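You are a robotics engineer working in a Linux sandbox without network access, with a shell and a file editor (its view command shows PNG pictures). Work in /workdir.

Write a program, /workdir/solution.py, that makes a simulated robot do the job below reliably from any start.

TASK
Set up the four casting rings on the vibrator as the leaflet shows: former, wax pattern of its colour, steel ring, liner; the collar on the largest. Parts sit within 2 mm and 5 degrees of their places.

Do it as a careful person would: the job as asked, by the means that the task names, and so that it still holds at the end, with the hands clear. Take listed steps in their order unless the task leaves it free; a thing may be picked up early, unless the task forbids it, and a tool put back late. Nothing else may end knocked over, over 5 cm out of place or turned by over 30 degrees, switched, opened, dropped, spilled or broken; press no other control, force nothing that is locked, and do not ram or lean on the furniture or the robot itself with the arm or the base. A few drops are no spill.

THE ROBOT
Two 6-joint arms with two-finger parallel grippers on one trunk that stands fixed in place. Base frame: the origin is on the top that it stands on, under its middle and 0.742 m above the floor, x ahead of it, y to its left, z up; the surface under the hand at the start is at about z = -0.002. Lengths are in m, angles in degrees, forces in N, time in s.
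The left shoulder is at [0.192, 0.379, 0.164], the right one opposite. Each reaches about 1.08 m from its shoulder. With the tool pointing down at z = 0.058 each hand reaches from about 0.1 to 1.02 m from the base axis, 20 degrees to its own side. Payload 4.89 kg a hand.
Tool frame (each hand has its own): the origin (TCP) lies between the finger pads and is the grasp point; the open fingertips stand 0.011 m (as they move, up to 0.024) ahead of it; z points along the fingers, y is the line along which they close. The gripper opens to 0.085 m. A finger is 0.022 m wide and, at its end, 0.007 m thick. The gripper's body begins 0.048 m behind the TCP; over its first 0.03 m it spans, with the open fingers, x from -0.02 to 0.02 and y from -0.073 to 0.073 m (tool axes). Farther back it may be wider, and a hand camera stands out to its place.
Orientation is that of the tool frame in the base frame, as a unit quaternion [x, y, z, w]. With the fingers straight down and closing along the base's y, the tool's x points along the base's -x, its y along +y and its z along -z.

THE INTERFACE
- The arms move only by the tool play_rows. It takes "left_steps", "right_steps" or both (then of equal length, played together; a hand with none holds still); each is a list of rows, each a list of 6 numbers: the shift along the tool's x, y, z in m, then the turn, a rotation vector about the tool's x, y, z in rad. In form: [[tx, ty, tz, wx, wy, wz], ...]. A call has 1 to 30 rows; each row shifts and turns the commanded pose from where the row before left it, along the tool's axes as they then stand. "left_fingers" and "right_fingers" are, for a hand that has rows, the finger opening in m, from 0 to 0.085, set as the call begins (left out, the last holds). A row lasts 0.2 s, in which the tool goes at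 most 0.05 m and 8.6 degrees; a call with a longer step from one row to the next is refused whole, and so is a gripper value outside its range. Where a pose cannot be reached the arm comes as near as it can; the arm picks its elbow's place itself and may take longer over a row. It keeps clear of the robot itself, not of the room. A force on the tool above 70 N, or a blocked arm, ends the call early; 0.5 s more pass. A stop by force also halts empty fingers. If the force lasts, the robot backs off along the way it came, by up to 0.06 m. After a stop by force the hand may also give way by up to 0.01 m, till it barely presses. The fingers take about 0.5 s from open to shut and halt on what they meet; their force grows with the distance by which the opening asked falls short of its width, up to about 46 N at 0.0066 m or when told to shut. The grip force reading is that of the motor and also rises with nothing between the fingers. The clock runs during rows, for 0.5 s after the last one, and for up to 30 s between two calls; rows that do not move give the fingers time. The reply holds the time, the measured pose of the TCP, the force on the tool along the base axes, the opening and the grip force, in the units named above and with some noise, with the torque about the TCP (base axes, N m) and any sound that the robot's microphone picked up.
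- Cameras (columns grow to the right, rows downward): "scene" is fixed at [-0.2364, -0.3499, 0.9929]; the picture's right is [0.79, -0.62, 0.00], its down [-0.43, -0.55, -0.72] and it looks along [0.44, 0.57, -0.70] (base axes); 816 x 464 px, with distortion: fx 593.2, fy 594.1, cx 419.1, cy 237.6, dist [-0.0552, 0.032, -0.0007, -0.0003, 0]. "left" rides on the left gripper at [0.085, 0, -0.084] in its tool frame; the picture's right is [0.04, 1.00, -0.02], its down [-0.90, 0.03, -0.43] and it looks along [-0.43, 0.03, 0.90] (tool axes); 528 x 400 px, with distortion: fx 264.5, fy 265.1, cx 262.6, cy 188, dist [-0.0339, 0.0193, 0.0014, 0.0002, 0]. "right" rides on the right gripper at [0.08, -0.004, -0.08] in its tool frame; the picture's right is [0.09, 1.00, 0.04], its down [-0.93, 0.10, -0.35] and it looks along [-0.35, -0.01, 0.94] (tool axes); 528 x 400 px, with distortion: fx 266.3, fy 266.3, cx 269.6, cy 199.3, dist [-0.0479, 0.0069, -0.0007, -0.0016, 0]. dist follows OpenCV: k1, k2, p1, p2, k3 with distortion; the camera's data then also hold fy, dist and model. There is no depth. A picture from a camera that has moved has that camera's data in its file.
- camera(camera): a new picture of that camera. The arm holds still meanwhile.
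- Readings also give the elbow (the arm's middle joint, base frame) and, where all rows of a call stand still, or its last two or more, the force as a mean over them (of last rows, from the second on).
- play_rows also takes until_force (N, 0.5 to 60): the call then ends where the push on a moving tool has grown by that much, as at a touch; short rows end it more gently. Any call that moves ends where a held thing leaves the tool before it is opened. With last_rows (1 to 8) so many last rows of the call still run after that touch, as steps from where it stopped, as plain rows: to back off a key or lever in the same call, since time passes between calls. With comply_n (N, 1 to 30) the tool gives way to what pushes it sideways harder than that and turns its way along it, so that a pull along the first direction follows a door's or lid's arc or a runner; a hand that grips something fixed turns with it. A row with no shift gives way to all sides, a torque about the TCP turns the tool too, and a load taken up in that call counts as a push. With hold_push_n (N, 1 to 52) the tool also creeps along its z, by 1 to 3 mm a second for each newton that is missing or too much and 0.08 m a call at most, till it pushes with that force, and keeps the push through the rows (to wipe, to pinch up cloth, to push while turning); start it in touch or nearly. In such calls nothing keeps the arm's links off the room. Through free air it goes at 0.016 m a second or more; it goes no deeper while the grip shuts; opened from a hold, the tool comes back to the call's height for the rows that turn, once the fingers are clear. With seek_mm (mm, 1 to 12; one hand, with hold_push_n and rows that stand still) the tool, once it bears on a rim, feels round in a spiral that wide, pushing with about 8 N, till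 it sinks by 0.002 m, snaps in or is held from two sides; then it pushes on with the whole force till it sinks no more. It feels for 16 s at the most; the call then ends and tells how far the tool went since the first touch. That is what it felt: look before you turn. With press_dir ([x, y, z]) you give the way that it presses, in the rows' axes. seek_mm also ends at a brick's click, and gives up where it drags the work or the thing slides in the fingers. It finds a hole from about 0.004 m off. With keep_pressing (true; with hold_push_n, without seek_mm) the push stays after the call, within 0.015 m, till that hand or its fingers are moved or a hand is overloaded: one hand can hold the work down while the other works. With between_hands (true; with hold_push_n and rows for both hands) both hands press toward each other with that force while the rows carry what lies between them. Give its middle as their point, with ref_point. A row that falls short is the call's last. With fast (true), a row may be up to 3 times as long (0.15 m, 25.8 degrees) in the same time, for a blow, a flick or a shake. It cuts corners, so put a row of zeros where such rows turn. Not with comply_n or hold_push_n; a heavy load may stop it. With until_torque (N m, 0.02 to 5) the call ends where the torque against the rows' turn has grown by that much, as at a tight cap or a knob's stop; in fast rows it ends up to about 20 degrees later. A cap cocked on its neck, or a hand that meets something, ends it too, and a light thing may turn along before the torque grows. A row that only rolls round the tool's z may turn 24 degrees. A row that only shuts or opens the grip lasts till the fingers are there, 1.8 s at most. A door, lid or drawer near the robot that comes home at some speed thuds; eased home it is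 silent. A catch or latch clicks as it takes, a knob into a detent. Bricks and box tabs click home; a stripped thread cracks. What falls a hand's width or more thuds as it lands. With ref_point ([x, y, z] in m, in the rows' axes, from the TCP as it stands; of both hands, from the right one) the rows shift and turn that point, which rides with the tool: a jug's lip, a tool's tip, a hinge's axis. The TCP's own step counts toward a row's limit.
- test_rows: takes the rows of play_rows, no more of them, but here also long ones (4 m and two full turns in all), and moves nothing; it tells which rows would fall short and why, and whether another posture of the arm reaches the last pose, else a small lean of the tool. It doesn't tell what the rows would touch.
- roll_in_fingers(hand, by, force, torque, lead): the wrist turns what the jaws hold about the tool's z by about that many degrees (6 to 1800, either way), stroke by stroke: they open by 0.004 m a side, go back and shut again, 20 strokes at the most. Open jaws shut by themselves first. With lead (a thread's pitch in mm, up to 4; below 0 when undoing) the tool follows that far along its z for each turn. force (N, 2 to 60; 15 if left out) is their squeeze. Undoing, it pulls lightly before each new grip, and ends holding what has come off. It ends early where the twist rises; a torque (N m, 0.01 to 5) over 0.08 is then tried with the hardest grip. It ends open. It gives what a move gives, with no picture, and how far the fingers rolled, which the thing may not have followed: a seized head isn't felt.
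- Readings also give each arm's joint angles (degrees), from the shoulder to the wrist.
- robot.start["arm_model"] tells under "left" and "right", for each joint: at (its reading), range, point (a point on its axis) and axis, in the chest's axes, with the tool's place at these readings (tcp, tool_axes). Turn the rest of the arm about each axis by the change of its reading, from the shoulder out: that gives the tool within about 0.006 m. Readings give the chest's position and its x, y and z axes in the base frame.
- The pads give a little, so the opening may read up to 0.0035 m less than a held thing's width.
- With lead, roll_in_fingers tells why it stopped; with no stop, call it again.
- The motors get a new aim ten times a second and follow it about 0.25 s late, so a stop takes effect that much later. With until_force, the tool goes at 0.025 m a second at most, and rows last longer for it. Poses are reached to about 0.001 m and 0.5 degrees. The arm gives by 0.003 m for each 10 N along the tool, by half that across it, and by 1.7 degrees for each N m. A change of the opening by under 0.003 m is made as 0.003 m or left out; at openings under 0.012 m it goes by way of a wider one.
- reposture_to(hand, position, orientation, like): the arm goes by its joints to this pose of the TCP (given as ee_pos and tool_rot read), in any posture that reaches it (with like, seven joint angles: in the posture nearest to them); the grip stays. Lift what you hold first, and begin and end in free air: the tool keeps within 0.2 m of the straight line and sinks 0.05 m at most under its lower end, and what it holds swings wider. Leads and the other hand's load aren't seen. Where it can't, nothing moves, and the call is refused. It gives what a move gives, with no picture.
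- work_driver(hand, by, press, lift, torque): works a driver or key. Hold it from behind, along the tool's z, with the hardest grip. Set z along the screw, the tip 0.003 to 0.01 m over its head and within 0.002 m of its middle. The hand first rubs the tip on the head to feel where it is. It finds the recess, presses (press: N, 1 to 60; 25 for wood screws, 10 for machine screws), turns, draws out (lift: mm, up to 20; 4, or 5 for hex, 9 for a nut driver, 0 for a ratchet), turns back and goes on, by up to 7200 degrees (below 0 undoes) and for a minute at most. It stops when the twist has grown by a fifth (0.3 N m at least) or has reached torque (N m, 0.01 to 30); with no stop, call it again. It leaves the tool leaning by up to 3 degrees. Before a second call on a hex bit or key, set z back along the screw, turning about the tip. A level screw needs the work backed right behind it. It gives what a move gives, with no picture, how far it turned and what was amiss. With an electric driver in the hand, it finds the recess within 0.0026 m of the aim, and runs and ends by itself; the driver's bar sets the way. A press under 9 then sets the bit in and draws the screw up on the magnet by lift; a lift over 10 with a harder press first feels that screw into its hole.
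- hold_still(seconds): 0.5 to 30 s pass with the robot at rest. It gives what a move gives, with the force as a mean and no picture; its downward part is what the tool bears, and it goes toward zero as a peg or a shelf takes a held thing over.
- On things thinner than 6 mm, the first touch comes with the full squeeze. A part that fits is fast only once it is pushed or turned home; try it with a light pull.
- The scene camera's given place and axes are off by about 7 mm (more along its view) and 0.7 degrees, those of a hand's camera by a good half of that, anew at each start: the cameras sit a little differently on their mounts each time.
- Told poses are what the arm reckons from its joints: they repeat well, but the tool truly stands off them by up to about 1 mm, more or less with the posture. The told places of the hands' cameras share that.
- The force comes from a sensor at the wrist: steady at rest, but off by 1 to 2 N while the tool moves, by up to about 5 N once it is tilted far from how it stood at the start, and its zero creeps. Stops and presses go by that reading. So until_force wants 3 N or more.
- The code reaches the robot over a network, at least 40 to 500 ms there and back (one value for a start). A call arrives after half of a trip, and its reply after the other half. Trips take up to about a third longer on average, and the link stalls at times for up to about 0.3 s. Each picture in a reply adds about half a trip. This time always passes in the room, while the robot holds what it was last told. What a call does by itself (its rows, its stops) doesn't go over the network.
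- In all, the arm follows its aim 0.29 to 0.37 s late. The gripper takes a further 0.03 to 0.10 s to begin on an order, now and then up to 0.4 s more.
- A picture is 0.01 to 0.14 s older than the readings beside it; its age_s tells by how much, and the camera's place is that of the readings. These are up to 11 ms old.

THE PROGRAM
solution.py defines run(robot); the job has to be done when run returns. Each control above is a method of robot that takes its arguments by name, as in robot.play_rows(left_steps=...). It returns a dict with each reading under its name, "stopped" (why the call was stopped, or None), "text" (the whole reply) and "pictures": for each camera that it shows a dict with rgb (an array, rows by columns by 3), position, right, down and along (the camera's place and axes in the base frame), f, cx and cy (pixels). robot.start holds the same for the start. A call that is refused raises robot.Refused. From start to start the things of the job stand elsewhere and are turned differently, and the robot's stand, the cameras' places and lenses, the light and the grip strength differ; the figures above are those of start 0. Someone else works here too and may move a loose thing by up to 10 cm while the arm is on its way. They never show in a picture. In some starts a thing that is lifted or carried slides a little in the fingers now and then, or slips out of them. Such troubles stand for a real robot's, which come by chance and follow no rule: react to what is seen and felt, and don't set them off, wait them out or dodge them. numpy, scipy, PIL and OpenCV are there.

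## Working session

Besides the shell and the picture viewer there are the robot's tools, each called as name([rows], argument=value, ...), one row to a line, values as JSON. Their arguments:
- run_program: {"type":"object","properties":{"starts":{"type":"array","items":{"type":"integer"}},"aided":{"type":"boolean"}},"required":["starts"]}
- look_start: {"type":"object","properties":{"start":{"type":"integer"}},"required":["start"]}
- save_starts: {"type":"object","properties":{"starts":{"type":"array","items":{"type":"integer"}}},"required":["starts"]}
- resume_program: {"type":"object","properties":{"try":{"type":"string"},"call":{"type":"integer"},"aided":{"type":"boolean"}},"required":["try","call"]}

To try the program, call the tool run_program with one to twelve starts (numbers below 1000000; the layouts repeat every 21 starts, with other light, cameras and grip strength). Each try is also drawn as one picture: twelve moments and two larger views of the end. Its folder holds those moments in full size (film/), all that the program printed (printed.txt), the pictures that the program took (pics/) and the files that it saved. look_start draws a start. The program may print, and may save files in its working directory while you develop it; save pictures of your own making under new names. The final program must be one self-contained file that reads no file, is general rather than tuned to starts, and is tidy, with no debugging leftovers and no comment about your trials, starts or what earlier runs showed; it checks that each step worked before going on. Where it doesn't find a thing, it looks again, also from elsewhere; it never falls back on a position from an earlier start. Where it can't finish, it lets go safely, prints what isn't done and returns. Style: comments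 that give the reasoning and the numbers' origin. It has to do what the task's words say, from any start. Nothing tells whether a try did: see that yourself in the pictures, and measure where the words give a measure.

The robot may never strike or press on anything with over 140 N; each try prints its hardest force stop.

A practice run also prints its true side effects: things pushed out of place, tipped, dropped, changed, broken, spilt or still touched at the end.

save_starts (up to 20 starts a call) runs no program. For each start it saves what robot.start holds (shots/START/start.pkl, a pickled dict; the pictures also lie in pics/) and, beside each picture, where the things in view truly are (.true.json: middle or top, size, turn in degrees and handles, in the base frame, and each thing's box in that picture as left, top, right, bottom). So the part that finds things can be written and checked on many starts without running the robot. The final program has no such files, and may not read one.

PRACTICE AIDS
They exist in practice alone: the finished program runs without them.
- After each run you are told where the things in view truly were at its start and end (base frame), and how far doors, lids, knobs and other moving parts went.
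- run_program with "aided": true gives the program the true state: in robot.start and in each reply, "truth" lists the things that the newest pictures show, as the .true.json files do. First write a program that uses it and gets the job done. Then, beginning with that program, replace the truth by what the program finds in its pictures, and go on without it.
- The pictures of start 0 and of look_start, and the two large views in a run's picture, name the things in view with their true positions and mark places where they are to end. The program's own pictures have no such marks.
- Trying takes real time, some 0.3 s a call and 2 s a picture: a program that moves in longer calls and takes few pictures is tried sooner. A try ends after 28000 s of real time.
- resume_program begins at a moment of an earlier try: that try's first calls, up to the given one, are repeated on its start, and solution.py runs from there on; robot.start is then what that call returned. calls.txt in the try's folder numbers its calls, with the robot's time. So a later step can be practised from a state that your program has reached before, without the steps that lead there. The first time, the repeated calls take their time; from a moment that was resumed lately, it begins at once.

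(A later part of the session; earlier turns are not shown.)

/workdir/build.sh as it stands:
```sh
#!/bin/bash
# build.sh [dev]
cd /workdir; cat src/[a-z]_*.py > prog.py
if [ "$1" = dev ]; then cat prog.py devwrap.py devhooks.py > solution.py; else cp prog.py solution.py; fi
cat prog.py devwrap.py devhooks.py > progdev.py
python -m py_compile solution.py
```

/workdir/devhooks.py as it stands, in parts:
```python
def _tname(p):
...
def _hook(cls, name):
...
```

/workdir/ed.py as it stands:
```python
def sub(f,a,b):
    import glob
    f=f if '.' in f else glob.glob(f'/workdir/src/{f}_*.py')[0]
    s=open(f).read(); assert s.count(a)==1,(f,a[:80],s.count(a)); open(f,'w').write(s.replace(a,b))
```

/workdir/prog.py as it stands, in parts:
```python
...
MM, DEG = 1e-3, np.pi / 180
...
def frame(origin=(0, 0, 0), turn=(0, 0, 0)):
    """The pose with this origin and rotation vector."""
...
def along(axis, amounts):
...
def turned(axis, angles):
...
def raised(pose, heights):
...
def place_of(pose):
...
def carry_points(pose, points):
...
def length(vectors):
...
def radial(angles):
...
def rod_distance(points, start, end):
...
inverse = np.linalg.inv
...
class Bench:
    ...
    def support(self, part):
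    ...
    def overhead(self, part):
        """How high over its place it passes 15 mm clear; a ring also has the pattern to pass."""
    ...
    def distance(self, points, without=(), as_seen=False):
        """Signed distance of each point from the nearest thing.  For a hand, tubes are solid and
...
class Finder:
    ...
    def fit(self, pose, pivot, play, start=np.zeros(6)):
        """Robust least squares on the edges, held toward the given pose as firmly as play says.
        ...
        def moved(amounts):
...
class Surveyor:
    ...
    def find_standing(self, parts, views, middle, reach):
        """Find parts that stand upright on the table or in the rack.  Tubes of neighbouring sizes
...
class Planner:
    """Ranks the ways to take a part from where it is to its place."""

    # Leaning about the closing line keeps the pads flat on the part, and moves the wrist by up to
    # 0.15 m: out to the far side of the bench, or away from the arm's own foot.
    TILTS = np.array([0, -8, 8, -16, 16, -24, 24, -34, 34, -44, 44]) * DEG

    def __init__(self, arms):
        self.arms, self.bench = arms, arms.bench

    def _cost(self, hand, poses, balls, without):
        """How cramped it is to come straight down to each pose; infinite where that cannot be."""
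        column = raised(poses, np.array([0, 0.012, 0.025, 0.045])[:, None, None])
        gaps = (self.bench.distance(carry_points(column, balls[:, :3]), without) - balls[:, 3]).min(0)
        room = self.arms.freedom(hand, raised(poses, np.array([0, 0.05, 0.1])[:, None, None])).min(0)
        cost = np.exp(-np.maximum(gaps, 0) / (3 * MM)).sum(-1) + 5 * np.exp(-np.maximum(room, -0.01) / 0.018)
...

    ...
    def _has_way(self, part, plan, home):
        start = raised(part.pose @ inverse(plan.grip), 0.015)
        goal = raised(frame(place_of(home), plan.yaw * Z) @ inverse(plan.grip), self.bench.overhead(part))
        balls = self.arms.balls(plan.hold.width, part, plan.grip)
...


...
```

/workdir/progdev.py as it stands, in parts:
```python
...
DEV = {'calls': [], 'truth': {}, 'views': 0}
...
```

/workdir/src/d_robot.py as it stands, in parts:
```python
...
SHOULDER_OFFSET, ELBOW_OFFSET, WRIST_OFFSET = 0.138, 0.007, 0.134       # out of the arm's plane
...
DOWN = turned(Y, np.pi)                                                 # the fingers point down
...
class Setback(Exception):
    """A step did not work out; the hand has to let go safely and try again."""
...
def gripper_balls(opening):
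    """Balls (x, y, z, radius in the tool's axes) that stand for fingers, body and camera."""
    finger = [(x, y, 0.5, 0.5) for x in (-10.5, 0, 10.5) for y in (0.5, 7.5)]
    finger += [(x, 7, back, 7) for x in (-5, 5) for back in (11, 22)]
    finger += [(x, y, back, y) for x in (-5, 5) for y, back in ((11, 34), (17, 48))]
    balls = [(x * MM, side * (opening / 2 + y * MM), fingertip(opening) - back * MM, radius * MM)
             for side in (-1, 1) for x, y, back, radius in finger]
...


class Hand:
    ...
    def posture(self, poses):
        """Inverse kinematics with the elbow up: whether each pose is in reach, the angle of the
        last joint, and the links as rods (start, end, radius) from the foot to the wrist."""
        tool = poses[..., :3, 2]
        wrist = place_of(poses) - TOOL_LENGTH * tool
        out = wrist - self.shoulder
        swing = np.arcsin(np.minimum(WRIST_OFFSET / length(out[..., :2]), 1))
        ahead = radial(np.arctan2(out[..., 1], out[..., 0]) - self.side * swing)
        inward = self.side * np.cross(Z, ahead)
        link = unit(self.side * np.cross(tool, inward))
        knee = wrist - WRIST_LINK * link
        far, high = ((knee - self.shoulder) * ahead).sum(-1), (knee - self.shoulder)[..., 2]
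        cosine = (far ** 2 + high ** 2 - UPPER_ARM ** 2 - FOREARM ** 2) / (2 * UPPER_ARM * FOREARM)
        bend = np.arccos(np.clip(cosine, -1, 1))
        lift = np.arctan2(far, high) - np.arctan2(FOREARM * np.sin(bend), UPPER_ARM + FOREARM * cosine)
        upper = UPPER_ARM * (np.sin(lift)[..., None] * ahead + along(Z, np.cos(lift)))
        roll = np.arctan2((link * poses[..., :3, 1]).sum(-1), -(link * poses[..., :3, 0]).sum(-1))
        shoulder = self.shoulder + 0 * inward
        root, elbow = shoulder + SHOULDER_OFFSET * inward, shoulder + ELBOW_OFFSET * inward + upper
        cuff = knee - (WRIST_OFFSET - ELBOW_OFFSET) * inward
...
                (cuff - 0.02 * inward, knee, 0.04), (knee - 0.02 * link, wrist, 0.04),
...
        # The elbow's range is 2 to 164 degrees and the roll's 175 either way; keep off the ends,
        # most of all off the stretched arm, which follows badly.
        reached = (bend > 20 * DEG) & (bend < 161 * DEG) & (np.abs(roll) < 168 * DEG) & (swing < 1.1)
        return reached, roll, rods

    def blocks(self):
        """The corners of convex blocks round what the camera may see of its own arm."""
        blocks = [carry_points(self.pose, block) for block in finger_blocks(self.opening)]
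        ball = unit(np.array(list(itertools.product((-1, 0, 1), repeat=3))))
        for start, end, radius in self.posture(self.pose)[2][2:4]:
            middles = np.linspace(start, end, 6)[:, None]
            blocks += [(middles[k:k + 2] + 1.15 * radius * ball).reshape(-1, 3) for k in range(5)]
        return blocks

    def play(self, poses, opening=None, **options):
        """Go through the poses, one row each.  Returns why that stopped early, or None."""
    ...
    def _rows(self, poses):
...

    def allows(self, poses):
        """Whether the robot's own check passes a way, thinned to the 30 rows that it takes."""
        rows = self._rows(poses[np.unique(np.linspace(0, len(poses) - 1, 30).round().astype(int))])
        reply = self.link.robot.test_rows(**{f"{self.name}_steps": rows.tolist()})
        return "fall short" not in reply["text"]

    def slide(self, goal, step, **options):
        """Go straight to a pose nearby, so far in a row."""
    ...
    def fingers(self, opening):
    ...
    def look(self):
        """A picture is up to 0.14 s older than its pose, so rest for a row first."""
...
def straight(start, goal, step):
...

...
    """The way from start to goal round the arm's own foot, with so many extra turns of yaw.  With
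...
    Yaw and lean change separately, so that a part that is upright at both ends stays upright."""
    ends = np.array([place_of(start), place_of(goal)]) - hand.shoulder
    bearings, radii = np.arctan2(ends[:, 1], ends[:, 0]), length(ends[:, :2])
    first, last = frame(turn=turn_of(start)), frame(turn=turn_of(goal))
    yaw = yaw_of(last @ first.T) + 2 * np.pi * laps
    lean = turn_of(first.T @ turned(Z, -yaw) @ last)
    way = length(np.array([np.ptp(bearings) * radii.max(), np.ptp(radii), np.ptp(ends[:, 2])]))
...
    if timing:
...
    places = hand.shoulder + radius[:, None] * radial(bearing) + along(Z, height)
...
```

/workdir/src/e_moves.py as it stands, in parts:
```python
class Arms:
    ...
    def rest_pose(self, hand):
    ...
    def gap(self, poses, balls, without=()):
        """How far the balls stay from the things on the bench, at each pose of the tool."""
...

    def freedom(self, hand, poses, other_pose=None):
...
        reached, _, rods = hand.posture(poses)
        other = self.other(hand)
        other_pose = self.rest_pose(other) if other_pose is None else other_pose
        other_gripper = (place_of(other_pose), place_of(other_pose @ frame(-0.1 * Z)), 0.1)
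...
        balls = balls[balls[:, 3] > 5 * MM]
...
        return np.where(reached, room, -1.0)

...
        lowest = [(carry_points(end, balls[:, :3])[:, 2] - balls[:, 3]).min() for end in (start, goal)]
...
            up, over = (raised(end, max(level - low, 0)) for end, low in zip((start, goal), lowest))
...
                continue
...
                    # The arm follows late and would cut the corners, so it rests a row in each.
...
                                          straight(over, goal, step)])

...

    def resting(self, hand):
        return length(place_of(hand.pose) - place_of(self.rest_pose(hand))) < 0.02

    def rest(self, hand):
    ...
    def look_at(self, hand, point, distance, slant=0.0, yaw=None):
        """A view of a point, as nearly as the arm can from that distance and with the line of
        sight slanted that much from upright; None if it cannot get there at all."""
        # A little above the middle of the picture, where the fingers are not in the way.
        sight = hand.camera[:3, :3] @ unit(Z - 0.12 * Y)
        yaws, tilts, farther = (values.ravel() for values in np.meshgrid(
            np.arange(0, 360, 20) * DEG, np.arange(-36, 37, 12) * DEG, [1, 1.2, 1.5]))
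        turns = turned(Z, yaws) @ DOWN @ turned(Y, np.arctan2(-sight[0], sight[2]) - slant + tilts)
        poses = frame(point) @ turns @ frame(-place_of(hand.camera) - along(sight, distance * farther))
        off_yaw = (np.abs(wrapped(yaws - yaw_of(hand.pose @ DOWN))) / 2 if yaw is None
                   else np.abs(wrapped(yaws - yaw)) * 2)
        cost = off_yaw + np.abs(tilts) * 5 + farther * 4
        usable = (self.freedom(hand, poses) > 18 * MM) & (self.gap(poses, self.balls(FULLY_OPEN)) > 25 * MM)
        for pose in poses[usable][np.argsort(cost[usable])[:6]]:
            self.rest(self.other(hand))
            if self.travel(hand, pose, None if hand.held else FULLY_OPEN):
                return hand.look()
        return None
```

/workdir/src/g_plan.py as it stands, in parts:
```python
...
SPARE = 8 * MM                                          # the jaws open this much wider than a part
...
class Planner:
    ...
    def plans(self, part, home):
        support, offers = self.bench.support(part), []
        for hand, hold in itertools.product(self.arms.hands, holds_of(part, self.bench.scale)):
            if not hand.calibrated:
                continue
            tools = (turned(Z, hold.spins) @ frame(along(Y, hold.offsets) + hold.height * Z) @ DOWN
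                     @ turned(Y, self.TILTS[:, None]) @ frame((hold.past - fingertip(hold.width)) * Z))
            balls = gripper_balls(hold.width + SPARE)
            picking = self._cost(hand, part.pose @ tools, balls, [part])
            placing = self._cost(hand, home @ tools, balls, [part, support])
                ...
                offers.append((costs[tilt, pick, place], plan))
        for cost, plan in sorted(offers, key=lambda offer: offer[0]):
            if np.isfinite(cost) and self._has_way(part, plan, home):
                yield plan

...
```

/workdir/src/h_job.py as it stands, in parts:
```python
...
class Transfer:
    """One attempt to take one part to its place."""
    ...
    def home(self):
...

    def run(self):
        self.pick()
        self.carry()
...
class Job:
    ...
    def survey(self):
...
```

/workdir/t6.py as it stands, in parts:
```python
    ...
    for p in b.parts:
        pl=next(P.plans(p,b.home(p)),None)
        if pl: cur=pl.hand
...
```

```bash
cd /workdir && export OMP_NUM_THREADS=1 && python - <<'E'
from ed import sub
sub('d',"""        rods = [(shoulder - 0.14 * Z, shoulder + 0.02 * Z, 0.065), (shoulder, root + 0.02 * inward, 0.06),
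                (root, root + upper, 0.05), (root + upper, elbow, 0.06), (elbow, cuff, 0.04),
                (cuff - 0.02 * inward, knee, 0.04), (knee - 0.02 * link, wrist, 0.04),
                (wrist - 0.02 * tool, wrist + 0.12 * tool, 0.04)]""",
"""        rods = [(shoulder - 0.12 * Z, shoulder - 0.115 * Z, 0.075), (shoulder - 0.1 * Z, shoulder + 0.02 * Z, 0.054),
                (shoulder, root + 0.02 * inward, 0.054), (root, root + upper, 0.064),
                (root + upper, elbow, 0.055), (elbow, cuff, 0.04),
                (cuff - 0.02 * inward, knee, 0.04), (knee - 0.02 * link, wrist, 0.04),
                (wrist - 0.02 * tool, wrist + 0.09 * tool, 0.04)]""")
sub('d',"self.posture(self.pose)[2][1:3]:","self.posture(self.pose)[2][2:4]:")
sub('d',"1.1 * radius * ball","1.15 * radius * ball")
sub('d',"""    balls += [(0, y, -0.068, 0.025) for y in (-0.05, 0, 0.05)]
    balls += [(0, 0, -0.1, 0.045), (-0.04, 0, -0.11, 0.03), (0.045, 0, -0.11, 0.03)]
    return np.array(balls + [(0.085, 0, -0.09, 0.032)])""",
"""    balls += [(0, side * (0.042 + opening / 10), -0.068, 0.025) for side in (-1, 0, 1)]
    balls += [(0, 0, -0.105, 0.045), (-0.032, 0, -0.104, 0.032), (0.05, 0, -0.11, 0.02)]
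    return np.array(balls + [(0.085, 0, -0.098, 0.021)])""")
sub('d',"MAST = (np.array([0.0, 0, 0.05]), np.array([-0.2, 0, 0.8]), 0.04)","MAST = (np.array([0.015, 0, 0.05]), np.array([-0.2, 0, 0.8]), 0.04)")
sub('d',"def swing(hand, start, goal, laps, step):\n    \"\"\"The way from start to goal round the arm's own foot, with so many extra turns of yaw.\n",
 "def swing(hand, start, goal, laps, timing, step):\n    \"\"\"The way from start to goal round the arm's own foot, with so many extra turns of yaw.  With\n    a timing of -1 the tool turns before it goes, with 1 after, and with 0 as it goes.\n")
sub('d',"""    rows = int(max(way / step, (abs(yaw) + length(lean)) / (8 * DEG))) + 1
    shares = np.arange(1, rows + 1) / rows
    bearing, radius, height = (np.interp(shares, [0, 1], ends) for ends in (bearings, radii, ends[:, 2]))
    places = hand.shoulder + radius[:, None] * radial(bearing) + along(Z, height)
    return frame(places, along(Z, yaw * shares)) @ first @ turned(lean, shares)""",
"""    going, turning = int(way / step) + 1, int((abs(yaw) + length(lean)) / (8 * DEG)) + 1
    rows = np.arange(going + turning if timing else max(going, turning)) + 1
    gone = done = rows / len(rows)
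    if timing:
        gone = np.clip((rows - turning * (timing < 0)) / going, 0, 1)
        done = np.clip((rows - going * (timing > 0)) / turning, 0, 1)
    bearing, radius, height = (np.interp(gone, [0, 1], ends) for ends in (bearings, radii, ends[:, 2]))
    places = hand.shoulder + radius[:, None] * radial(bearing) + along(Z, height)
    return frame(places, along(Z, yaw * done)) @ first @ turned(lean, done)""")
s=open('src/e_moves.py').read()
a=s.index('    def freedom('); b=s.index('    def resting(')
s=s[:a]+'''    def freedom(self, hand, poses, other_pose=None):
        """The room that is left before the arm meets the robot or the bench; -1 where a pose is
        out of reach.  The robot's own check keeps 22 mm between its links; this agrees with
        it to about 10 mm, so it ranks poses and test_rows has the last word."""
        reached, _, rods = hand.posture(poses)
        other = self.other(hand)
        other_pose = self.rest_pose(other) if other_pose is None else other_pose
        other_gripper = (place_of(other_pose), place_of(other_pose @ frame(-0.1 * Z)), 0.1)
        body = rods[:4] + other.posture(other_pose)[2] + [other_gripper, MAST]
        wrist = np.stack([a + (b - a) * share for a, b, _ in rods[6:] for share in np.linspace(0, 1, 4)], -2)
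        balls = gripper_balls(0.06)
        balls = balls[balls[:, 3] > 5 * MM]
        points = np.concatenate([wrist, carry_points(poses, balls[:, :3])], -2)
        radii = np.concatenate([np.full(wrist.shape[-2], 0.04), balls[:, 3]])
        gaps = [(rod_distance(points, a, b) - radii - radius).min(-1) for a, b, radius in body]
        gaps.append(rod_distance(rods[4][0][..., None, :], *MAST[:2])[..., 0] - MAST[2] - rods[4][2])
        room = np.minimum(np.min(gaps, 0) - 0.022, self.bench.distance(wrist).min(-1) - 0.075)
        return np.where(reached, room, -1.0)

    def ways(self, hand, start, goal, balls, without=(), step=0.04, other_pose=None):
        """Ways up, across and down that pass 12 mm clear, the lowest first.  All of them pass
        over the height of the tallest loose part, since that may have been moved."""
        lowest = [(carry_points(end, balls[:, :3])[:, 2] - balls[:, 3]).min() for end in (start, goal)]
        needed = min(self.freedom(hand, np.array([start, goal]), other_pose).min() - 6 * MM, 6 * MM)
        first = max(self.bench.table + 0.07 * self.bench.scale, min(lowest))
        for level in np.arange(first, max(first, 0.36) + 0.01, 0.012):
            up, over = (raised(end, max(level - low, 0)) for end, low in zip((start, goal), lowest))
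            if self.freedom(hand, np.array([up, over]), other_pose).min() < max(needed, -0.02):
                continue
            for timing, laps in itertools.product((0, -1, 1), (0, -1, 1)):
                across = np.concatenate([up[None], swing(hand, up, over, laps, timing, 0.015)])
                if (np.abs(np.diff(hand.posture(across)[1])).max() < np.pi      # no way past the roll's end
                        and self.gap(across[1:], balls, without).min() > 12 * MM
                        and self.freedom(hand, across, other_pose).min() > max(needed, -0.02)):
                    # The arm follows late and would cut the corners, so it rests a row in each.
                    yield np.concatenate([straight(start, up, step), up[None],
                                          swing(hand, up, over, laps, timing, step), over[None],
                                          straight(over, goal, step)])

    def ways_from_here(self, hand, goal, opening):
        balls = self.balls(max(opening, hand.opening), hand.held, hand.grip)
        ways = self.ways(hand, hand.aim, goal, balls, [hand.held], 0.02 if hand.held else 0.04,
                         self.other(hand).pose)
        return (way for way in itertools.islice(ways, 8) if hand.allows(way))

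    def travel(self, hand, goal, opening=None):
        """Take a hand to a pose in free air.  Returns False, without moving it, if it has no way."""
        way = next(self.ways_from_here(hand, goal, opening or 0), None)
        if way is None:
            return False
        stopped = hand.play(way, opening)
        if stopped:
            raise Setback(stopped)
        return True

'''+s[b:]
s=s.replace("self.freedom(hand, poses) > 5 * MM","self.freedom(hand, poses) > 18 * MM")
open('src/e_moves.py','w').write(s)
sub('g',"-34, 34])","-34, 34, -44, 44])")
sub('g',"3 * np.exp(-np.maximum(room, 0) / 0.015)\n        return np.where((gaps.min(-1) > 0.8 * MM) & (room > 0), cost, np.inf)","5 * np.exp(-np.maximum(room, -0.01) / 0.018)\n        return np.where((gaps.min(-1) > 0.8 * MM) & (room > -8 * MM), cost, np.inf)")
sub('g',"return self.arms.way(plan.hand, start, goal, balls, [part]) is not None","return next(self.arms.ways(plan.hand, start, goal, balls, [part]), None) is not None")
E
bash build.sh dev; python t7.py 2 5 6 11 | grep -v place | cut -c1-12,105-; python t6.py 2 5 6 11 1
```

```text
2 medium blu
  left pick 0 1 1 0 0] best room [-1000. -1000. -1000. -1000. -1000.   -12.   -11.     0.     7. -1000. -1000.]
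  right pick 0 0 0 0 0] best room [  -23.    -9.   -30.     8.   -26.   -24.   -12.   -53.   -20. -1000. -1000.]
5 medium blu
  left pick 0 0 1 0 0] best room [-1000. -1000. -1000. -1000. -1000. -1000. -1000.    -7.     4. -1000. -1000.]
  right pick 0 2 4 0 0] best room [  -19.    -5.   -19.    11.   -13.    12.    -4.    13.    13. -1000. -1000.]
6 medium blu
  left pick 3 0 0 0 0] best room [-1000. -1000. -1000. -1000. -1000.    14.    10. -1000.   -68. -1000. -1000.]
  right pick 2 0 0 0 0] best room [   -2.    12.   -11.    28.    -8.   -23.     8.   -34.   -32. -1000. -1000.]
11 medium bl
  left pick 2 0 0 0 0] best room [-1000. -1000. -1000. -1000. -1000.    11.     7. -1000.   -81. -1000.   -60.]
  right pick 0 0 0 0 0] best room [-1000.   -15.   -36.     2.   -33.   -36.   -21.   -41.   -41.   -48.   -48.]
2 5 l8 l0 r16 l0 l0w11y0 l8w19y0 l0w19y0 l0w21y0 l0 l0 r0 l0 r0 r0 r0 l0 l0
5 4 r0 l0 r16 r0 l0w11y0 l16w19y0 l0w19y0 l8w21y0 l0 r0 r0 r0 r0 r0 r0 r0 l0
6 4 l0 l0 r8 l0 l0w11y0 l8w18y0 l0w18y0 l0w21y0 l0 r16 r0 l0 l0 l0 l0 l0 l0
11 4 l8 l8 l24 l0 l0w11y0 l8w19y0 l0w19y0 l0w21y0 l0 r16 r0 l0 r0 r8 r0 l0 l0
1 4 l8 l0 l24 l0 l0w12y0 l0w20y0 l0w20y0 l0w22y0 l0 r8 r0 l0 r0 r8 r0 l0 l0
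```

```bash
cd /workdir && export OMP_NUM_THREADS=1 && python - <<'E'
from ed import sub
s=open('src/g_plan.py').read()
a=s.index('        for cost, plan in sorted(offers')
s=s[:a]+'''        return [plan for cost, plan in sorted(offers, key=lambda offer: offer[0]) if np.isfinite(cost)]

    def choose(self, part, home):
        """The best plan that has a free way which the robot's own check passes as well."""
        for plan in self.plans(part, home)[:80]:
            hand, pick = plan.hand, part.pose @ inverse(plan.grip)
            place = frame(place_of(home), plan.yaw * Z) @ inverse(plan.grip)
            carry = next(self.arms.ways(hand, raised(pick, 0.015), raised(place, self.bench.overhead(part)),
                                        self.arms.balls(plan.hold.width, part, plan.grip), [part]), None)
            if carry is None:
                continue
            self.arms.rest(self.arms.other(hand))
            if abs(hand.asked - plan.hold.width - SPARE) > MM:          # the check goes by the opening
                hand.fingers(plan.hold.width + SPARE)
            reach = next(self.arms.ways_from_here(hand, raised(pick, 0.03), 0), None)
            if reach is None:
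                continue
            # The check overlooks misses under 3 mm, so it also gets poses that far to each side.
            reach = np.concatenate([reach, frame(3.5 * MM * radial(np.arange(5) * 0.4 * np.pi)) @ pick])
            if hand.allows(reach, 6) and hand.allows(np.concatenate([reach, carry, place[None]])):
                return plan
        raise Setback("neither hand can get at it")
'''
open('src/g_plan.py','w').write(s)
sub('d','''    def allows(self, poses):
        """Whether the robot's own check passes a way, thinned to the 30 rows that it takes."""
        rows = self._rows(poses[np.unique(np.linspace(0, len(poses) - 1, 30).round().astype(int))])
''','''    def allows(self, poses, last=1):
        """Whether the robot's own check passes a way.  That takes 30 rows, so all but the last
        few poses are thinned out."""
        kept = np.append(np.linspace(0, len(poses) - 1, 31 - last).round(), len(poses) - 1 - np.arange(last))
        rows = self._rows(poses[np.unique(kept).astype(int)])
''')
s=open('src/h_job.py').read()
a=s.index('    def run(self):\n        self.survey()')
s=s[:a]+'''    def fit(self, part):
        for _ in range(3):
            transfer = None
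            try:
                if part.pose is None:
                    return
                transfer = Transfer(self.arms, part, self.planner.choose(part, self.bench.home(part)))
                transfer.run()
                return
            except Setback as setback:
                print(f"The {part.name}: {setback}.")
                if transfer:
                    hand = transfer.hand
                    hand.look()
                    if "left the tool" in str(setback):
                        hand.held = None
                    if hand.held:
                        hand.slide(raised(hand.aim, 0.05), 0.01)
                        hand.look()
                        self.arms.travel(hand, raised(transfer.origin @ inverse(hand.grip), 0.02))
                        hand.slide(raised(hand.aim, -0.02), 0.003, until_force=5)
                    hand.fingers(transfer.hold.width + SPARE)
                    hand.held = hand.grip = None
                    hand.slide(raised(hand.aim, 0.05), 0.01)
                    point, part.pose = place_of(hand.pose) * (X + Y), None
                    views = [self.arms.look_at(hand, point, 0.3, slant * DEG) for slant in (0, 25)]
                    self.surveyor.find_standing([part], [v for v in views if v], point, 0.16)

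    def run(self):
        self.survey()
        for part in self.bench.parts:
            if self.bench.support(part).kind == "seat" or self.bench.support(part).placed:
                self.fit(part)
'''
open('src/h_job.py','w').write(s)
open('devhooks.py','a').write('''@_hook(Surveyor, 'find_standing')
def _(old, s, parts, *a):
    q = DEV.get('quiet', True); DEV['quiet'] = True
    try: old(s, parts, *a)
    finally: DEV['quiet'] = q
    if not q: print('  refind', [(p.name, None if p.pose is None else (place_of(p.pose)*1000).round(), DEV['truth'].get(_tname(p))) for p in parts])
''')
sub('t6.py',"next(P.plans(p,b.home(p)),None)","next(iter(P.plans(p,b.home(p))),None)")
E
bash build.sh dev
```

```text
(no output)
```

run_program(starts=[2,5,6,11,8,1], aided=true)

```text
start 2: the program ran to its end; ended at 1086 s after 938 calls; force stops 0; side effects: none; picture: runs/016_start2/film.png
truly, at the start (base frame, m): red rubber former middle [0.41, 0.484, 0.003], turned -95.0 degrees; large casting ring middle [0.494, 0.294, 0.021], turned -84.0 degrees; large ring liner middle [0.32, 0.149, 0.019], turned -102.0 degrees; blue rubber former middle [0.185, 0.44, 0.003], turned -121.0 degrees; blue wax pattern middle [0.412, 0.547, 0.021], turned -95.0 degrees; medium casting ring middle [0.209, 0.319, 0.019], turned -106.0 degrees; medium ring liner middle [0.385, 0.22, 0.017], turned -79.0 degrees; green rubber former middle [0.499, 0.438, 0.003], turned -116.0 degrees; small casting ring middle [0.262, 0.227, 0.017], turned -107.0 degrees; small ring liner middle [0.424, 0.099, 0.016], turned -104.0 degrees; mini casting ring middle [0.458, 0.197, 0.016], turned -78.0 degrees; mini ring liner middle [0.204, 0.223, 0.014], turned -76.0 degrees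; orange overflow collar middle [0.501, 0.518, 0.004], turned 177.0 degrees; gold crown middle [0.368, 0.024, -0.003], turned -95.0 degrees; gold crown middle [0.371, 0.069, -0.003], turned -95.0 degrees; porcelain crown middle [0.364, -0.022, -0.003], turned -95.0 degrees
truly, at the end (base frame, m): red rubber former middle [0.41, 0.483, 0.003], turned -92.0 degrees; red wax pattern middle [0.33, 0.556, 0.021], turned -95.0 degrees; large casting ring middle [0.494, 0.294, 0.021], turned -84.0 degrees; large ring liner middle [0.32, 0.149, 0.019], turned -102.0 degrees; blue rubber former middle [0.382, 0.308, 0.062], turned -120.0 degrees; blue wax pattern middle [0.382, 0.307, 0.08], turned -95.0 degrees; medium casting ring middle [0.382, 0.308, 0.085], turned -105.0 degrees; medium ring liner middle [0.381, 0.309, 0.083], turned -82.0 degrees; green rubber former middle [0.307, 0.4, 0.062], turned -116.0 degrees; green wax pattern middle [0.307, 0.4, 0.08], turned -95.0 degrees; small casting ring middle [0.307, 0.4, 0.083], turned -106.0 degrees; small ring liner middle [0.308, 0.4, 0.082], turned -106.0 degrees; yellow rubber former middle [0.3, 0.315, 0.062], turned -109.0 degrees; yellow wax pattern middle [0.3, 0.315, 0.08], turned -123.0 degrees; mini casting ring middle [0.3, 0.315, 0.082], turned -77.0 degrees; mini ring liner middle [0.3, 0.315, 0.08], turned -76.0 degrees

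start 5: the program ran to its end; ended at 890 s after 797 calls; force stops 0; side effects: none; picture: runs/016_start5/film.png
truly, at the start (base frame, m): red wax pattern middle [0.324, 0.451, 0.021], turned -97.0 degrees; large casting ring middle [0.456, 0.129, 0.02], turned -113.0 degrees; large ring liner middle [0.294, 0.054, 0.019], turned -91.0 degrees; blue rubber former middle [0.172, 0.386, 0.002], turned -105.0 degrees; blue wax pattern middle [0.405, 0.439, 0.021], turned -97.0 degrees; medium casting ring middle [0.3, 0.122, 0.019], turned -102.0 degrees; medium ring liner middle [0.368, 0.022, 0.017], turned -79.0 degrees; green rubber former middle [0.494, 0.359, 0.002], turned -93.0 degrees; green wax pattern middle [0.283, 0.456, 0.021], turned -97.0 degrees; small casting ring middle [0.136, 0.216, 0.017], turned -121.0 degrees; small ring liner middle [0.45, 0.059, 0.016], turned -84.0 degrees; yellow rubber former middle [0.257, 0.383, 0.002], turned -85.0 degrees; yellow wax pattern middle [0.365, 0.446, 0.021], turned -97.0 degrees; mini casting ring middle [0.444, 0.219, 0.016], turned -86.0 degrees; mini ring liner middle [0.176, 0.141, 0.014], turned -61.0 degrees; orange overflow collar middle [0.49, 0.435, 0.004], turned 179.0 degrees
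truly, at the end (base frame, m): red rubber former middle [0.377, 0.286, 0.062], turned -100.0 degrees; red wax pattern middle [0.324, 0.451, 0.021], turned -97.0 degrees; large casting ring middle [0.377, 0.286, 0.086], turned -116.0 degrees; large ring liner middle [0.376, 0.287, 0.084], turned -90.0 degrees; blue rubber former middle [0.366, 0.201, 0.062], turned -104.0 degrees; blue wax pattern middle [0.366, 0.2, 0.079], turned -97.0 degrees; medium casting ring middle [0.366, 0.202, 0.084], turned -102.0 degrees; medium ring liner middle [0.367, 0.202, 0.083], turned -79.0 degrees; green rubber former middle [0.452, 0.324, 0.002], turned -96.0 degrees; green wax pattern middle [0.283, 0.456, 0.021], turned -97.0 degrees; small casting ring middle [0.136, 0.216, 0.017], turned -121.0 degrees; small ring liner middle [0.45, 0.059, 0.016], turned -84.0 degrees; yellow rubber former middle [0.258, 0.386, 0.002], turned -86.0 degrees; yellow wax pattern middle [0.365, 0.446, 0.021], turned -97.0 degrees; mini casting ring middle [0.444, 0.219, 0.016], turned -86.0 degrees; mini ring liner middle [0.176, 0.141, 0.014], turned -61.0 degrees

start 6: the program ran to its end; ended at 1201 s after 1033 calls; force stops 0; side effects: none; picture: runs/016_start6/film.png
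truly, at the start (base frame, m): red rubber former middle [0.407, 0.493, 0.004], turned -93.0 degrees; red wax pattern middle [0.325, 0.562, 0.022], turned -93.0 degrees; large casting ring middle [0.492, 0.316, 0.021], turned -97.0 degrees; large ring liner middle [0.254, 0.228, 0.02], turned -65.0 degrees; blue rubber former middle [0.209, 0.443, 0.004], turned -81.0 degrees; blue wax pattern middle [0.405, 0.557, 0.022], turned -93.0 degrees; medium casting ring middle [0.349, 0.223, 0.02], turned -84.0 degrees; medium ring liner middle [0.32, 0.148, 0.018], turned -113.0 degrees; green rubber former middle [0.482, 0.396, 0.004], turned -96.0 degrees; green wax pattern middle [0.286, 0.564, 0.022], turned -93.0 degrees; small casting ring middle [0.153, 0.347, 0.018], turned -95.0 degrees; small ring liner middle [0.486, 0.195, 0.017], turned -66.0 degrees; yellow rubber former middle [0.341, 0.482, 0.004], turned -92.0 degrees; yellow wax pattern middle [0.365, 0.56, 0.022], turned -93.0 degrees; mini casting ring middle [0.426, 0.209, 0.017], turned -93.0 degrees; mini ring liner middle [0.198, 0.153, 0.015], turned -83.0 degrees
truly, at the end (base frame, m): red rubber former middle [0.387, 0.401, 0.062], turned -92.0 degrees; red wax pattern middle [0.388, 0.401, 0.079], turned -93.0 degrees; large casting ring middle [0.387, 0.401, 0.085], turned -96.0 degrees; large ring liner middle [0.387, 0.401, 0.084], turned -67.0 degrees; blue rubber former middle [0.384, 0.318, 0.062], turned -77.0 degrees; blue wax pattern middle [0.405, 0.557, 0.022], turned -93.0 degrees; medium casting ring middle [0.349, 0.223, 0.02], turned -84.0 degrees; medium ring liner middle [0.32, 0.148, 0.018], turned -113.0 degrees; green rubber former middle [0.308, 0.405, 0.062],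 turned -97.0 degrees; small casting ring middle [0.308, 0.406, 0.082], turned -109.0 degrees; small ring liner middle [0.308, 0.406, 0.081], turned -65.0 degrees; yellow rubber former middle [0.316, 0.337, 0.067], turned -88.0 degrees; yellow wax pattern middle [0.365, 0.56, 0.022], turned -93.0 degrees; mini casting ring middle [0.426, 0.209, 0.017], turned -93.0 degrees; mini ring liner middle [0.198, 0.153, 0.015], turned -83.0 degrees; orange overflow collar middle [0.387, 0.401, 0.115], turned 164.0 degrees

start 11: the program ran to its end; ended at 1194 s after 1135 calls; force stops 0; side effects: none; picture: runs/016_start11/film.png
truly, at the start (base frame, m): red rubber former middle [0.394, 0.522, 0.008], turned -92.0 degrees; red wax pattern middle [0.312, 0.591, 0.027], turned -92.0 degrees; large casting ring middle [0.459, 0.308, 0.026], turned -77.0 degrees; large ring liner middle [0.323, 0.174, 0.025], turned -99.0 degrees; blue rubber former middle [0.199, 0.468, 0.008], turned -80.0 degrees; blue wax pattern middle [0.393, 0.586, 0.027], turned -92.0 degrees; medium casting ring middle [0.32, 0.258, 0.025], turned -98.0 degrees; medium ring liner middle [0.399, 0.196, 0.023], turned -99.0 degrees; green rubber former middle [0.461, 0.432, 0.008], turned -88.0 degrees; green wax pattern middle [0.271, 0.593, 0.027], turned -92.0 degrees; small casting ring middle [0.186, 0.367, 0.023], turned -117.0 degrees; small ring liner middle [0.443, 0.127, 0.022], turned -114.0 degrees; yellow rubber former middle [0.294, 0.537, 0.008], turned -89.0 degrees; yellow wax pattern middle [0.352, 0.589, 0.027], turned -92.0 degrees; mini casting ring middle [0.388, 0.258, 0.022], turned -101.0 degrees; mini ring liner middle [0.234, 0.256, 0.02],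 turned -70.0 degrees
truly, at the end (base frame, m): red rubber former middle [0.376, 0.431, 0.068], turned -93.0 degrees; red wax pattern middle [0.376, 0.431, 0.085], turned -92.0 degrees; large casting ring middle [0.376, 0.431, 0.092], turned -77.0 degrees; large ring liner middle [0.377, 0.431, 0.09], turned -100.0 degrees; blue rubber former middle [0.373, 0.346, 0.068], turned -111.0 degrees; blue wax pattern middle [0.393, 0.586, 0.027], turned -92.0 degrees; medium ring liner middle [0.399, 0.196, 0.023], turned -99.0 degrees; green rubber former middle [0.295, 0.434, 0.068], turned -98.0 degrees; small casting ring middle [0.295, 0.434, 0.089], turned -133.0 degrees; small ring liner middle [0.295, 0.434, 0.087], turned -113.0 degrees; yellow rubber former middle [0.29, 0.349, 0.068], turned -110.0 degrees; yellow wax pattern middle [0.352, 0.589, 0.027], turned -92.0 degrees; mini casting ring middle [0.388, 0.258, 0.022], turned -101.0 degrees; mini ring liner middle [0.234, 0.256, 0.02], turned -70.0 degrees; orange overflow collar middle [0.376, 0.431, 0.122], turned 174.0 degrees; plaster vibrator middle [0.333, 0.39, 0.031], turned -92.0 degrees

start 8: the program ran to its end; ended at 1913 s after 1485 calls; force stops 0; side effects: none; picture: runs/016_start8/film.png
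truly, at the start (base frame, m): red rubber former middle [0.408, 0.465, 0.004], turned -97.0 degrees; red wax pattern middle [0.33, 0.539, 0.023], turned -97.0 degrees; large casting ring middle [0.449, 0.194, 0.023], turned -97.0 degrees; large ring liner middle [0.275, 0.208, 0.021], turned -96.0 degrees; blue wax pattern middle [0.414, 0.528, 0.023], turned -97.0 degrees; medium casting ring middle [0.2, 0.294, 0.021], turned -82.0 degrees; medium ring liner middle [0.34, 0.131, 0.019], turned -120.0 degrees; green rubber former middle [0.483, 0.407, 0.004], turned -85.0 degrees; small casting ring middle [0.179, 0.227, 0.019], turned -105.0 degrees; small ring liner middle [0.459, 0.127, 0.018], turned -96.0 degrees; yellow rubber former middle [0.338, 0.464, 0.004], turned -102.0 degrees; yellow wax pattern middle [0.372, 0.534, 0.023], turned -97.0 degrees; mini casting ring middle [0.357, 0.195, 0.018], turned -123.0 degrees; mini ring liner middle [0.161, 0.14, 0.016], turned -128.0 degrees; orange overflow collar middle [0.492, 0.517, 0.006], turned 172.0 degrees; gold crown middle [0.356, 0.051, -0.002], turned -97.0 degrees
truly, at the end (base frame, m): red rubber former middle [0.386, 0.376, 0.065], turned -96.0 degrees; red wax pattern middle [0.386, 0.376, 0.083], turned -96.0 degrees; large casting ring middle [0.385, 0.376, 0.09], turned -97.0 degrees; large ring liner middle [0.385, 0.376, 0.088], turned -95.0 degrees; blue rubber former middle [0.376, 0.289, 0.065], turned -129.0 degrees; blue wax pattern middle [0.376, 0.287, 0.083], turned -97.0 degrees; medium casting ring middle [0.375, 0.289, 0.088], turned -81.0 degrees; medium ring liner middle [0.376, 0.289, 0.087], turned -121.0 degrees; green rubber former middle [0.301, 0.385, 0.065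], turned -86.0 degrees; green wax pattern middle [0.301, 0.385, 0.083], turned -95.0 degrees; small casting ring middle [0.301, 0.385, 0.087], turned -105.0 degrees; small ring liner middle [0.301, 0.385, 0.085], turned -96.0 degrees; yellow rubber former middle [0.292, 0.298, 0.065], turned -117.0 degrees; yellow wax pattern middle [0.291, 0.298, 0.083], turned -95.0 degrees; mini casting ring middle [0.292, 0.298, 0.085], turned -123.0 degrees; mini ring liner middle [0.292, 0.298, 0.084], turned -128.0 degrees

start 1: the program ran to its end; ended at 1505 s after 1127 calls; force stops 0; side effects: none; picture: runs/016_start1/film.png
truly, at the start (base frame, m): red rubber former middle [0.419, 0.51, 0.005], turned -93.0 degrees; red wax pattern middle [0.337, 0.58, 0.024], turned -93.0 degrees; large casting ring middle [0.492, 0.304, 0.024], turned -91.0 degrees; large ring liner middle [0.338, 0.183, 0.022], turned -89.0 degrees; blue rubber former middle [0.226, 0.499, 0.005], turned -93.0 degrees; blue wax pattern middle [0.422, 0.573, 0.024], turned -93.0 degrees; medium casting ring middle [0.356, 0.249, 0.022], turned -95.0 degrees; medium ring liner middle [0.408, 0.159, 0.021], turned -79.0 degrees; green rubber former middle [0.494, 0.47, 0.005], turned -86.0 degrees; green wax pattern middle [0.294, 0.582, 0.024], turned -93.0 degrees; small casting ring middle [0.185, 0.343, 0.021], turned -65.0 degrees; small ring liner middle [0.491, 0.222, 0.019], turned -119.0 degrees; yellow rubber former middle [0.328, 0.515, 0.005], turned -94.0 degrees; yellow wax pattern middle [0.379, 0.577, 0.024], turned -93.0 degrees; mini casting ring middle [0.422, 0.238, 0.019], turned -91.0 degrees; mini ring liner middle [0.212, 0.211, 0.017], turned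 -93.0 degrees
truly, at the end (base frame, m): red rubber former middle [0.402, 0.42, 0.067], turned -94.0 degrees; red wax pattern middle [0.402, 0.42, 0.086], turned -94.0 degrees; large casting ring middle [0.402, 0.42, 0.093], turned -91.0 degrees; large ring liner middle [0.402, 0.42, 0.091], turned -90.0 degrees; blue rubber former middle [0.397, 0.33, 0.067], turned -93.0 degrees; blue wax pattern middle [0.397, 0.329, 0.086], turned -94.0 degrees; medium casting ring middle [0.397, 0.33, 0.091], turned -98.0 degrees; medium ring liner middle [0.397, 0.33, 0.089], turned -82.0 degrees; green rubber former middle [0.316, 0.426, 0.067], turned -86.0 degrees; green wax pattern middle [0.316, 0.426, 0.086], turned -94.0 degrees; small casting ring middle [0.316, 0.426, 0.089], turned -81.0 degrees; small ring liner middle [0.316, 0.426, 0.088], turned -120.0 degrees; yellow rubber former middle [0.311, 0.336, 0.067], turned -94.0 degrees; yellow wax pattern middle [0.282, 0.349, 0.069], turned -121.0 degrees; mini casting ring middle [0.311, 0.336, 0.088], turned -91.0 degrees; mini ring liner middle [0.311, 0.336, 0.086], turned -93.0 degrees
```

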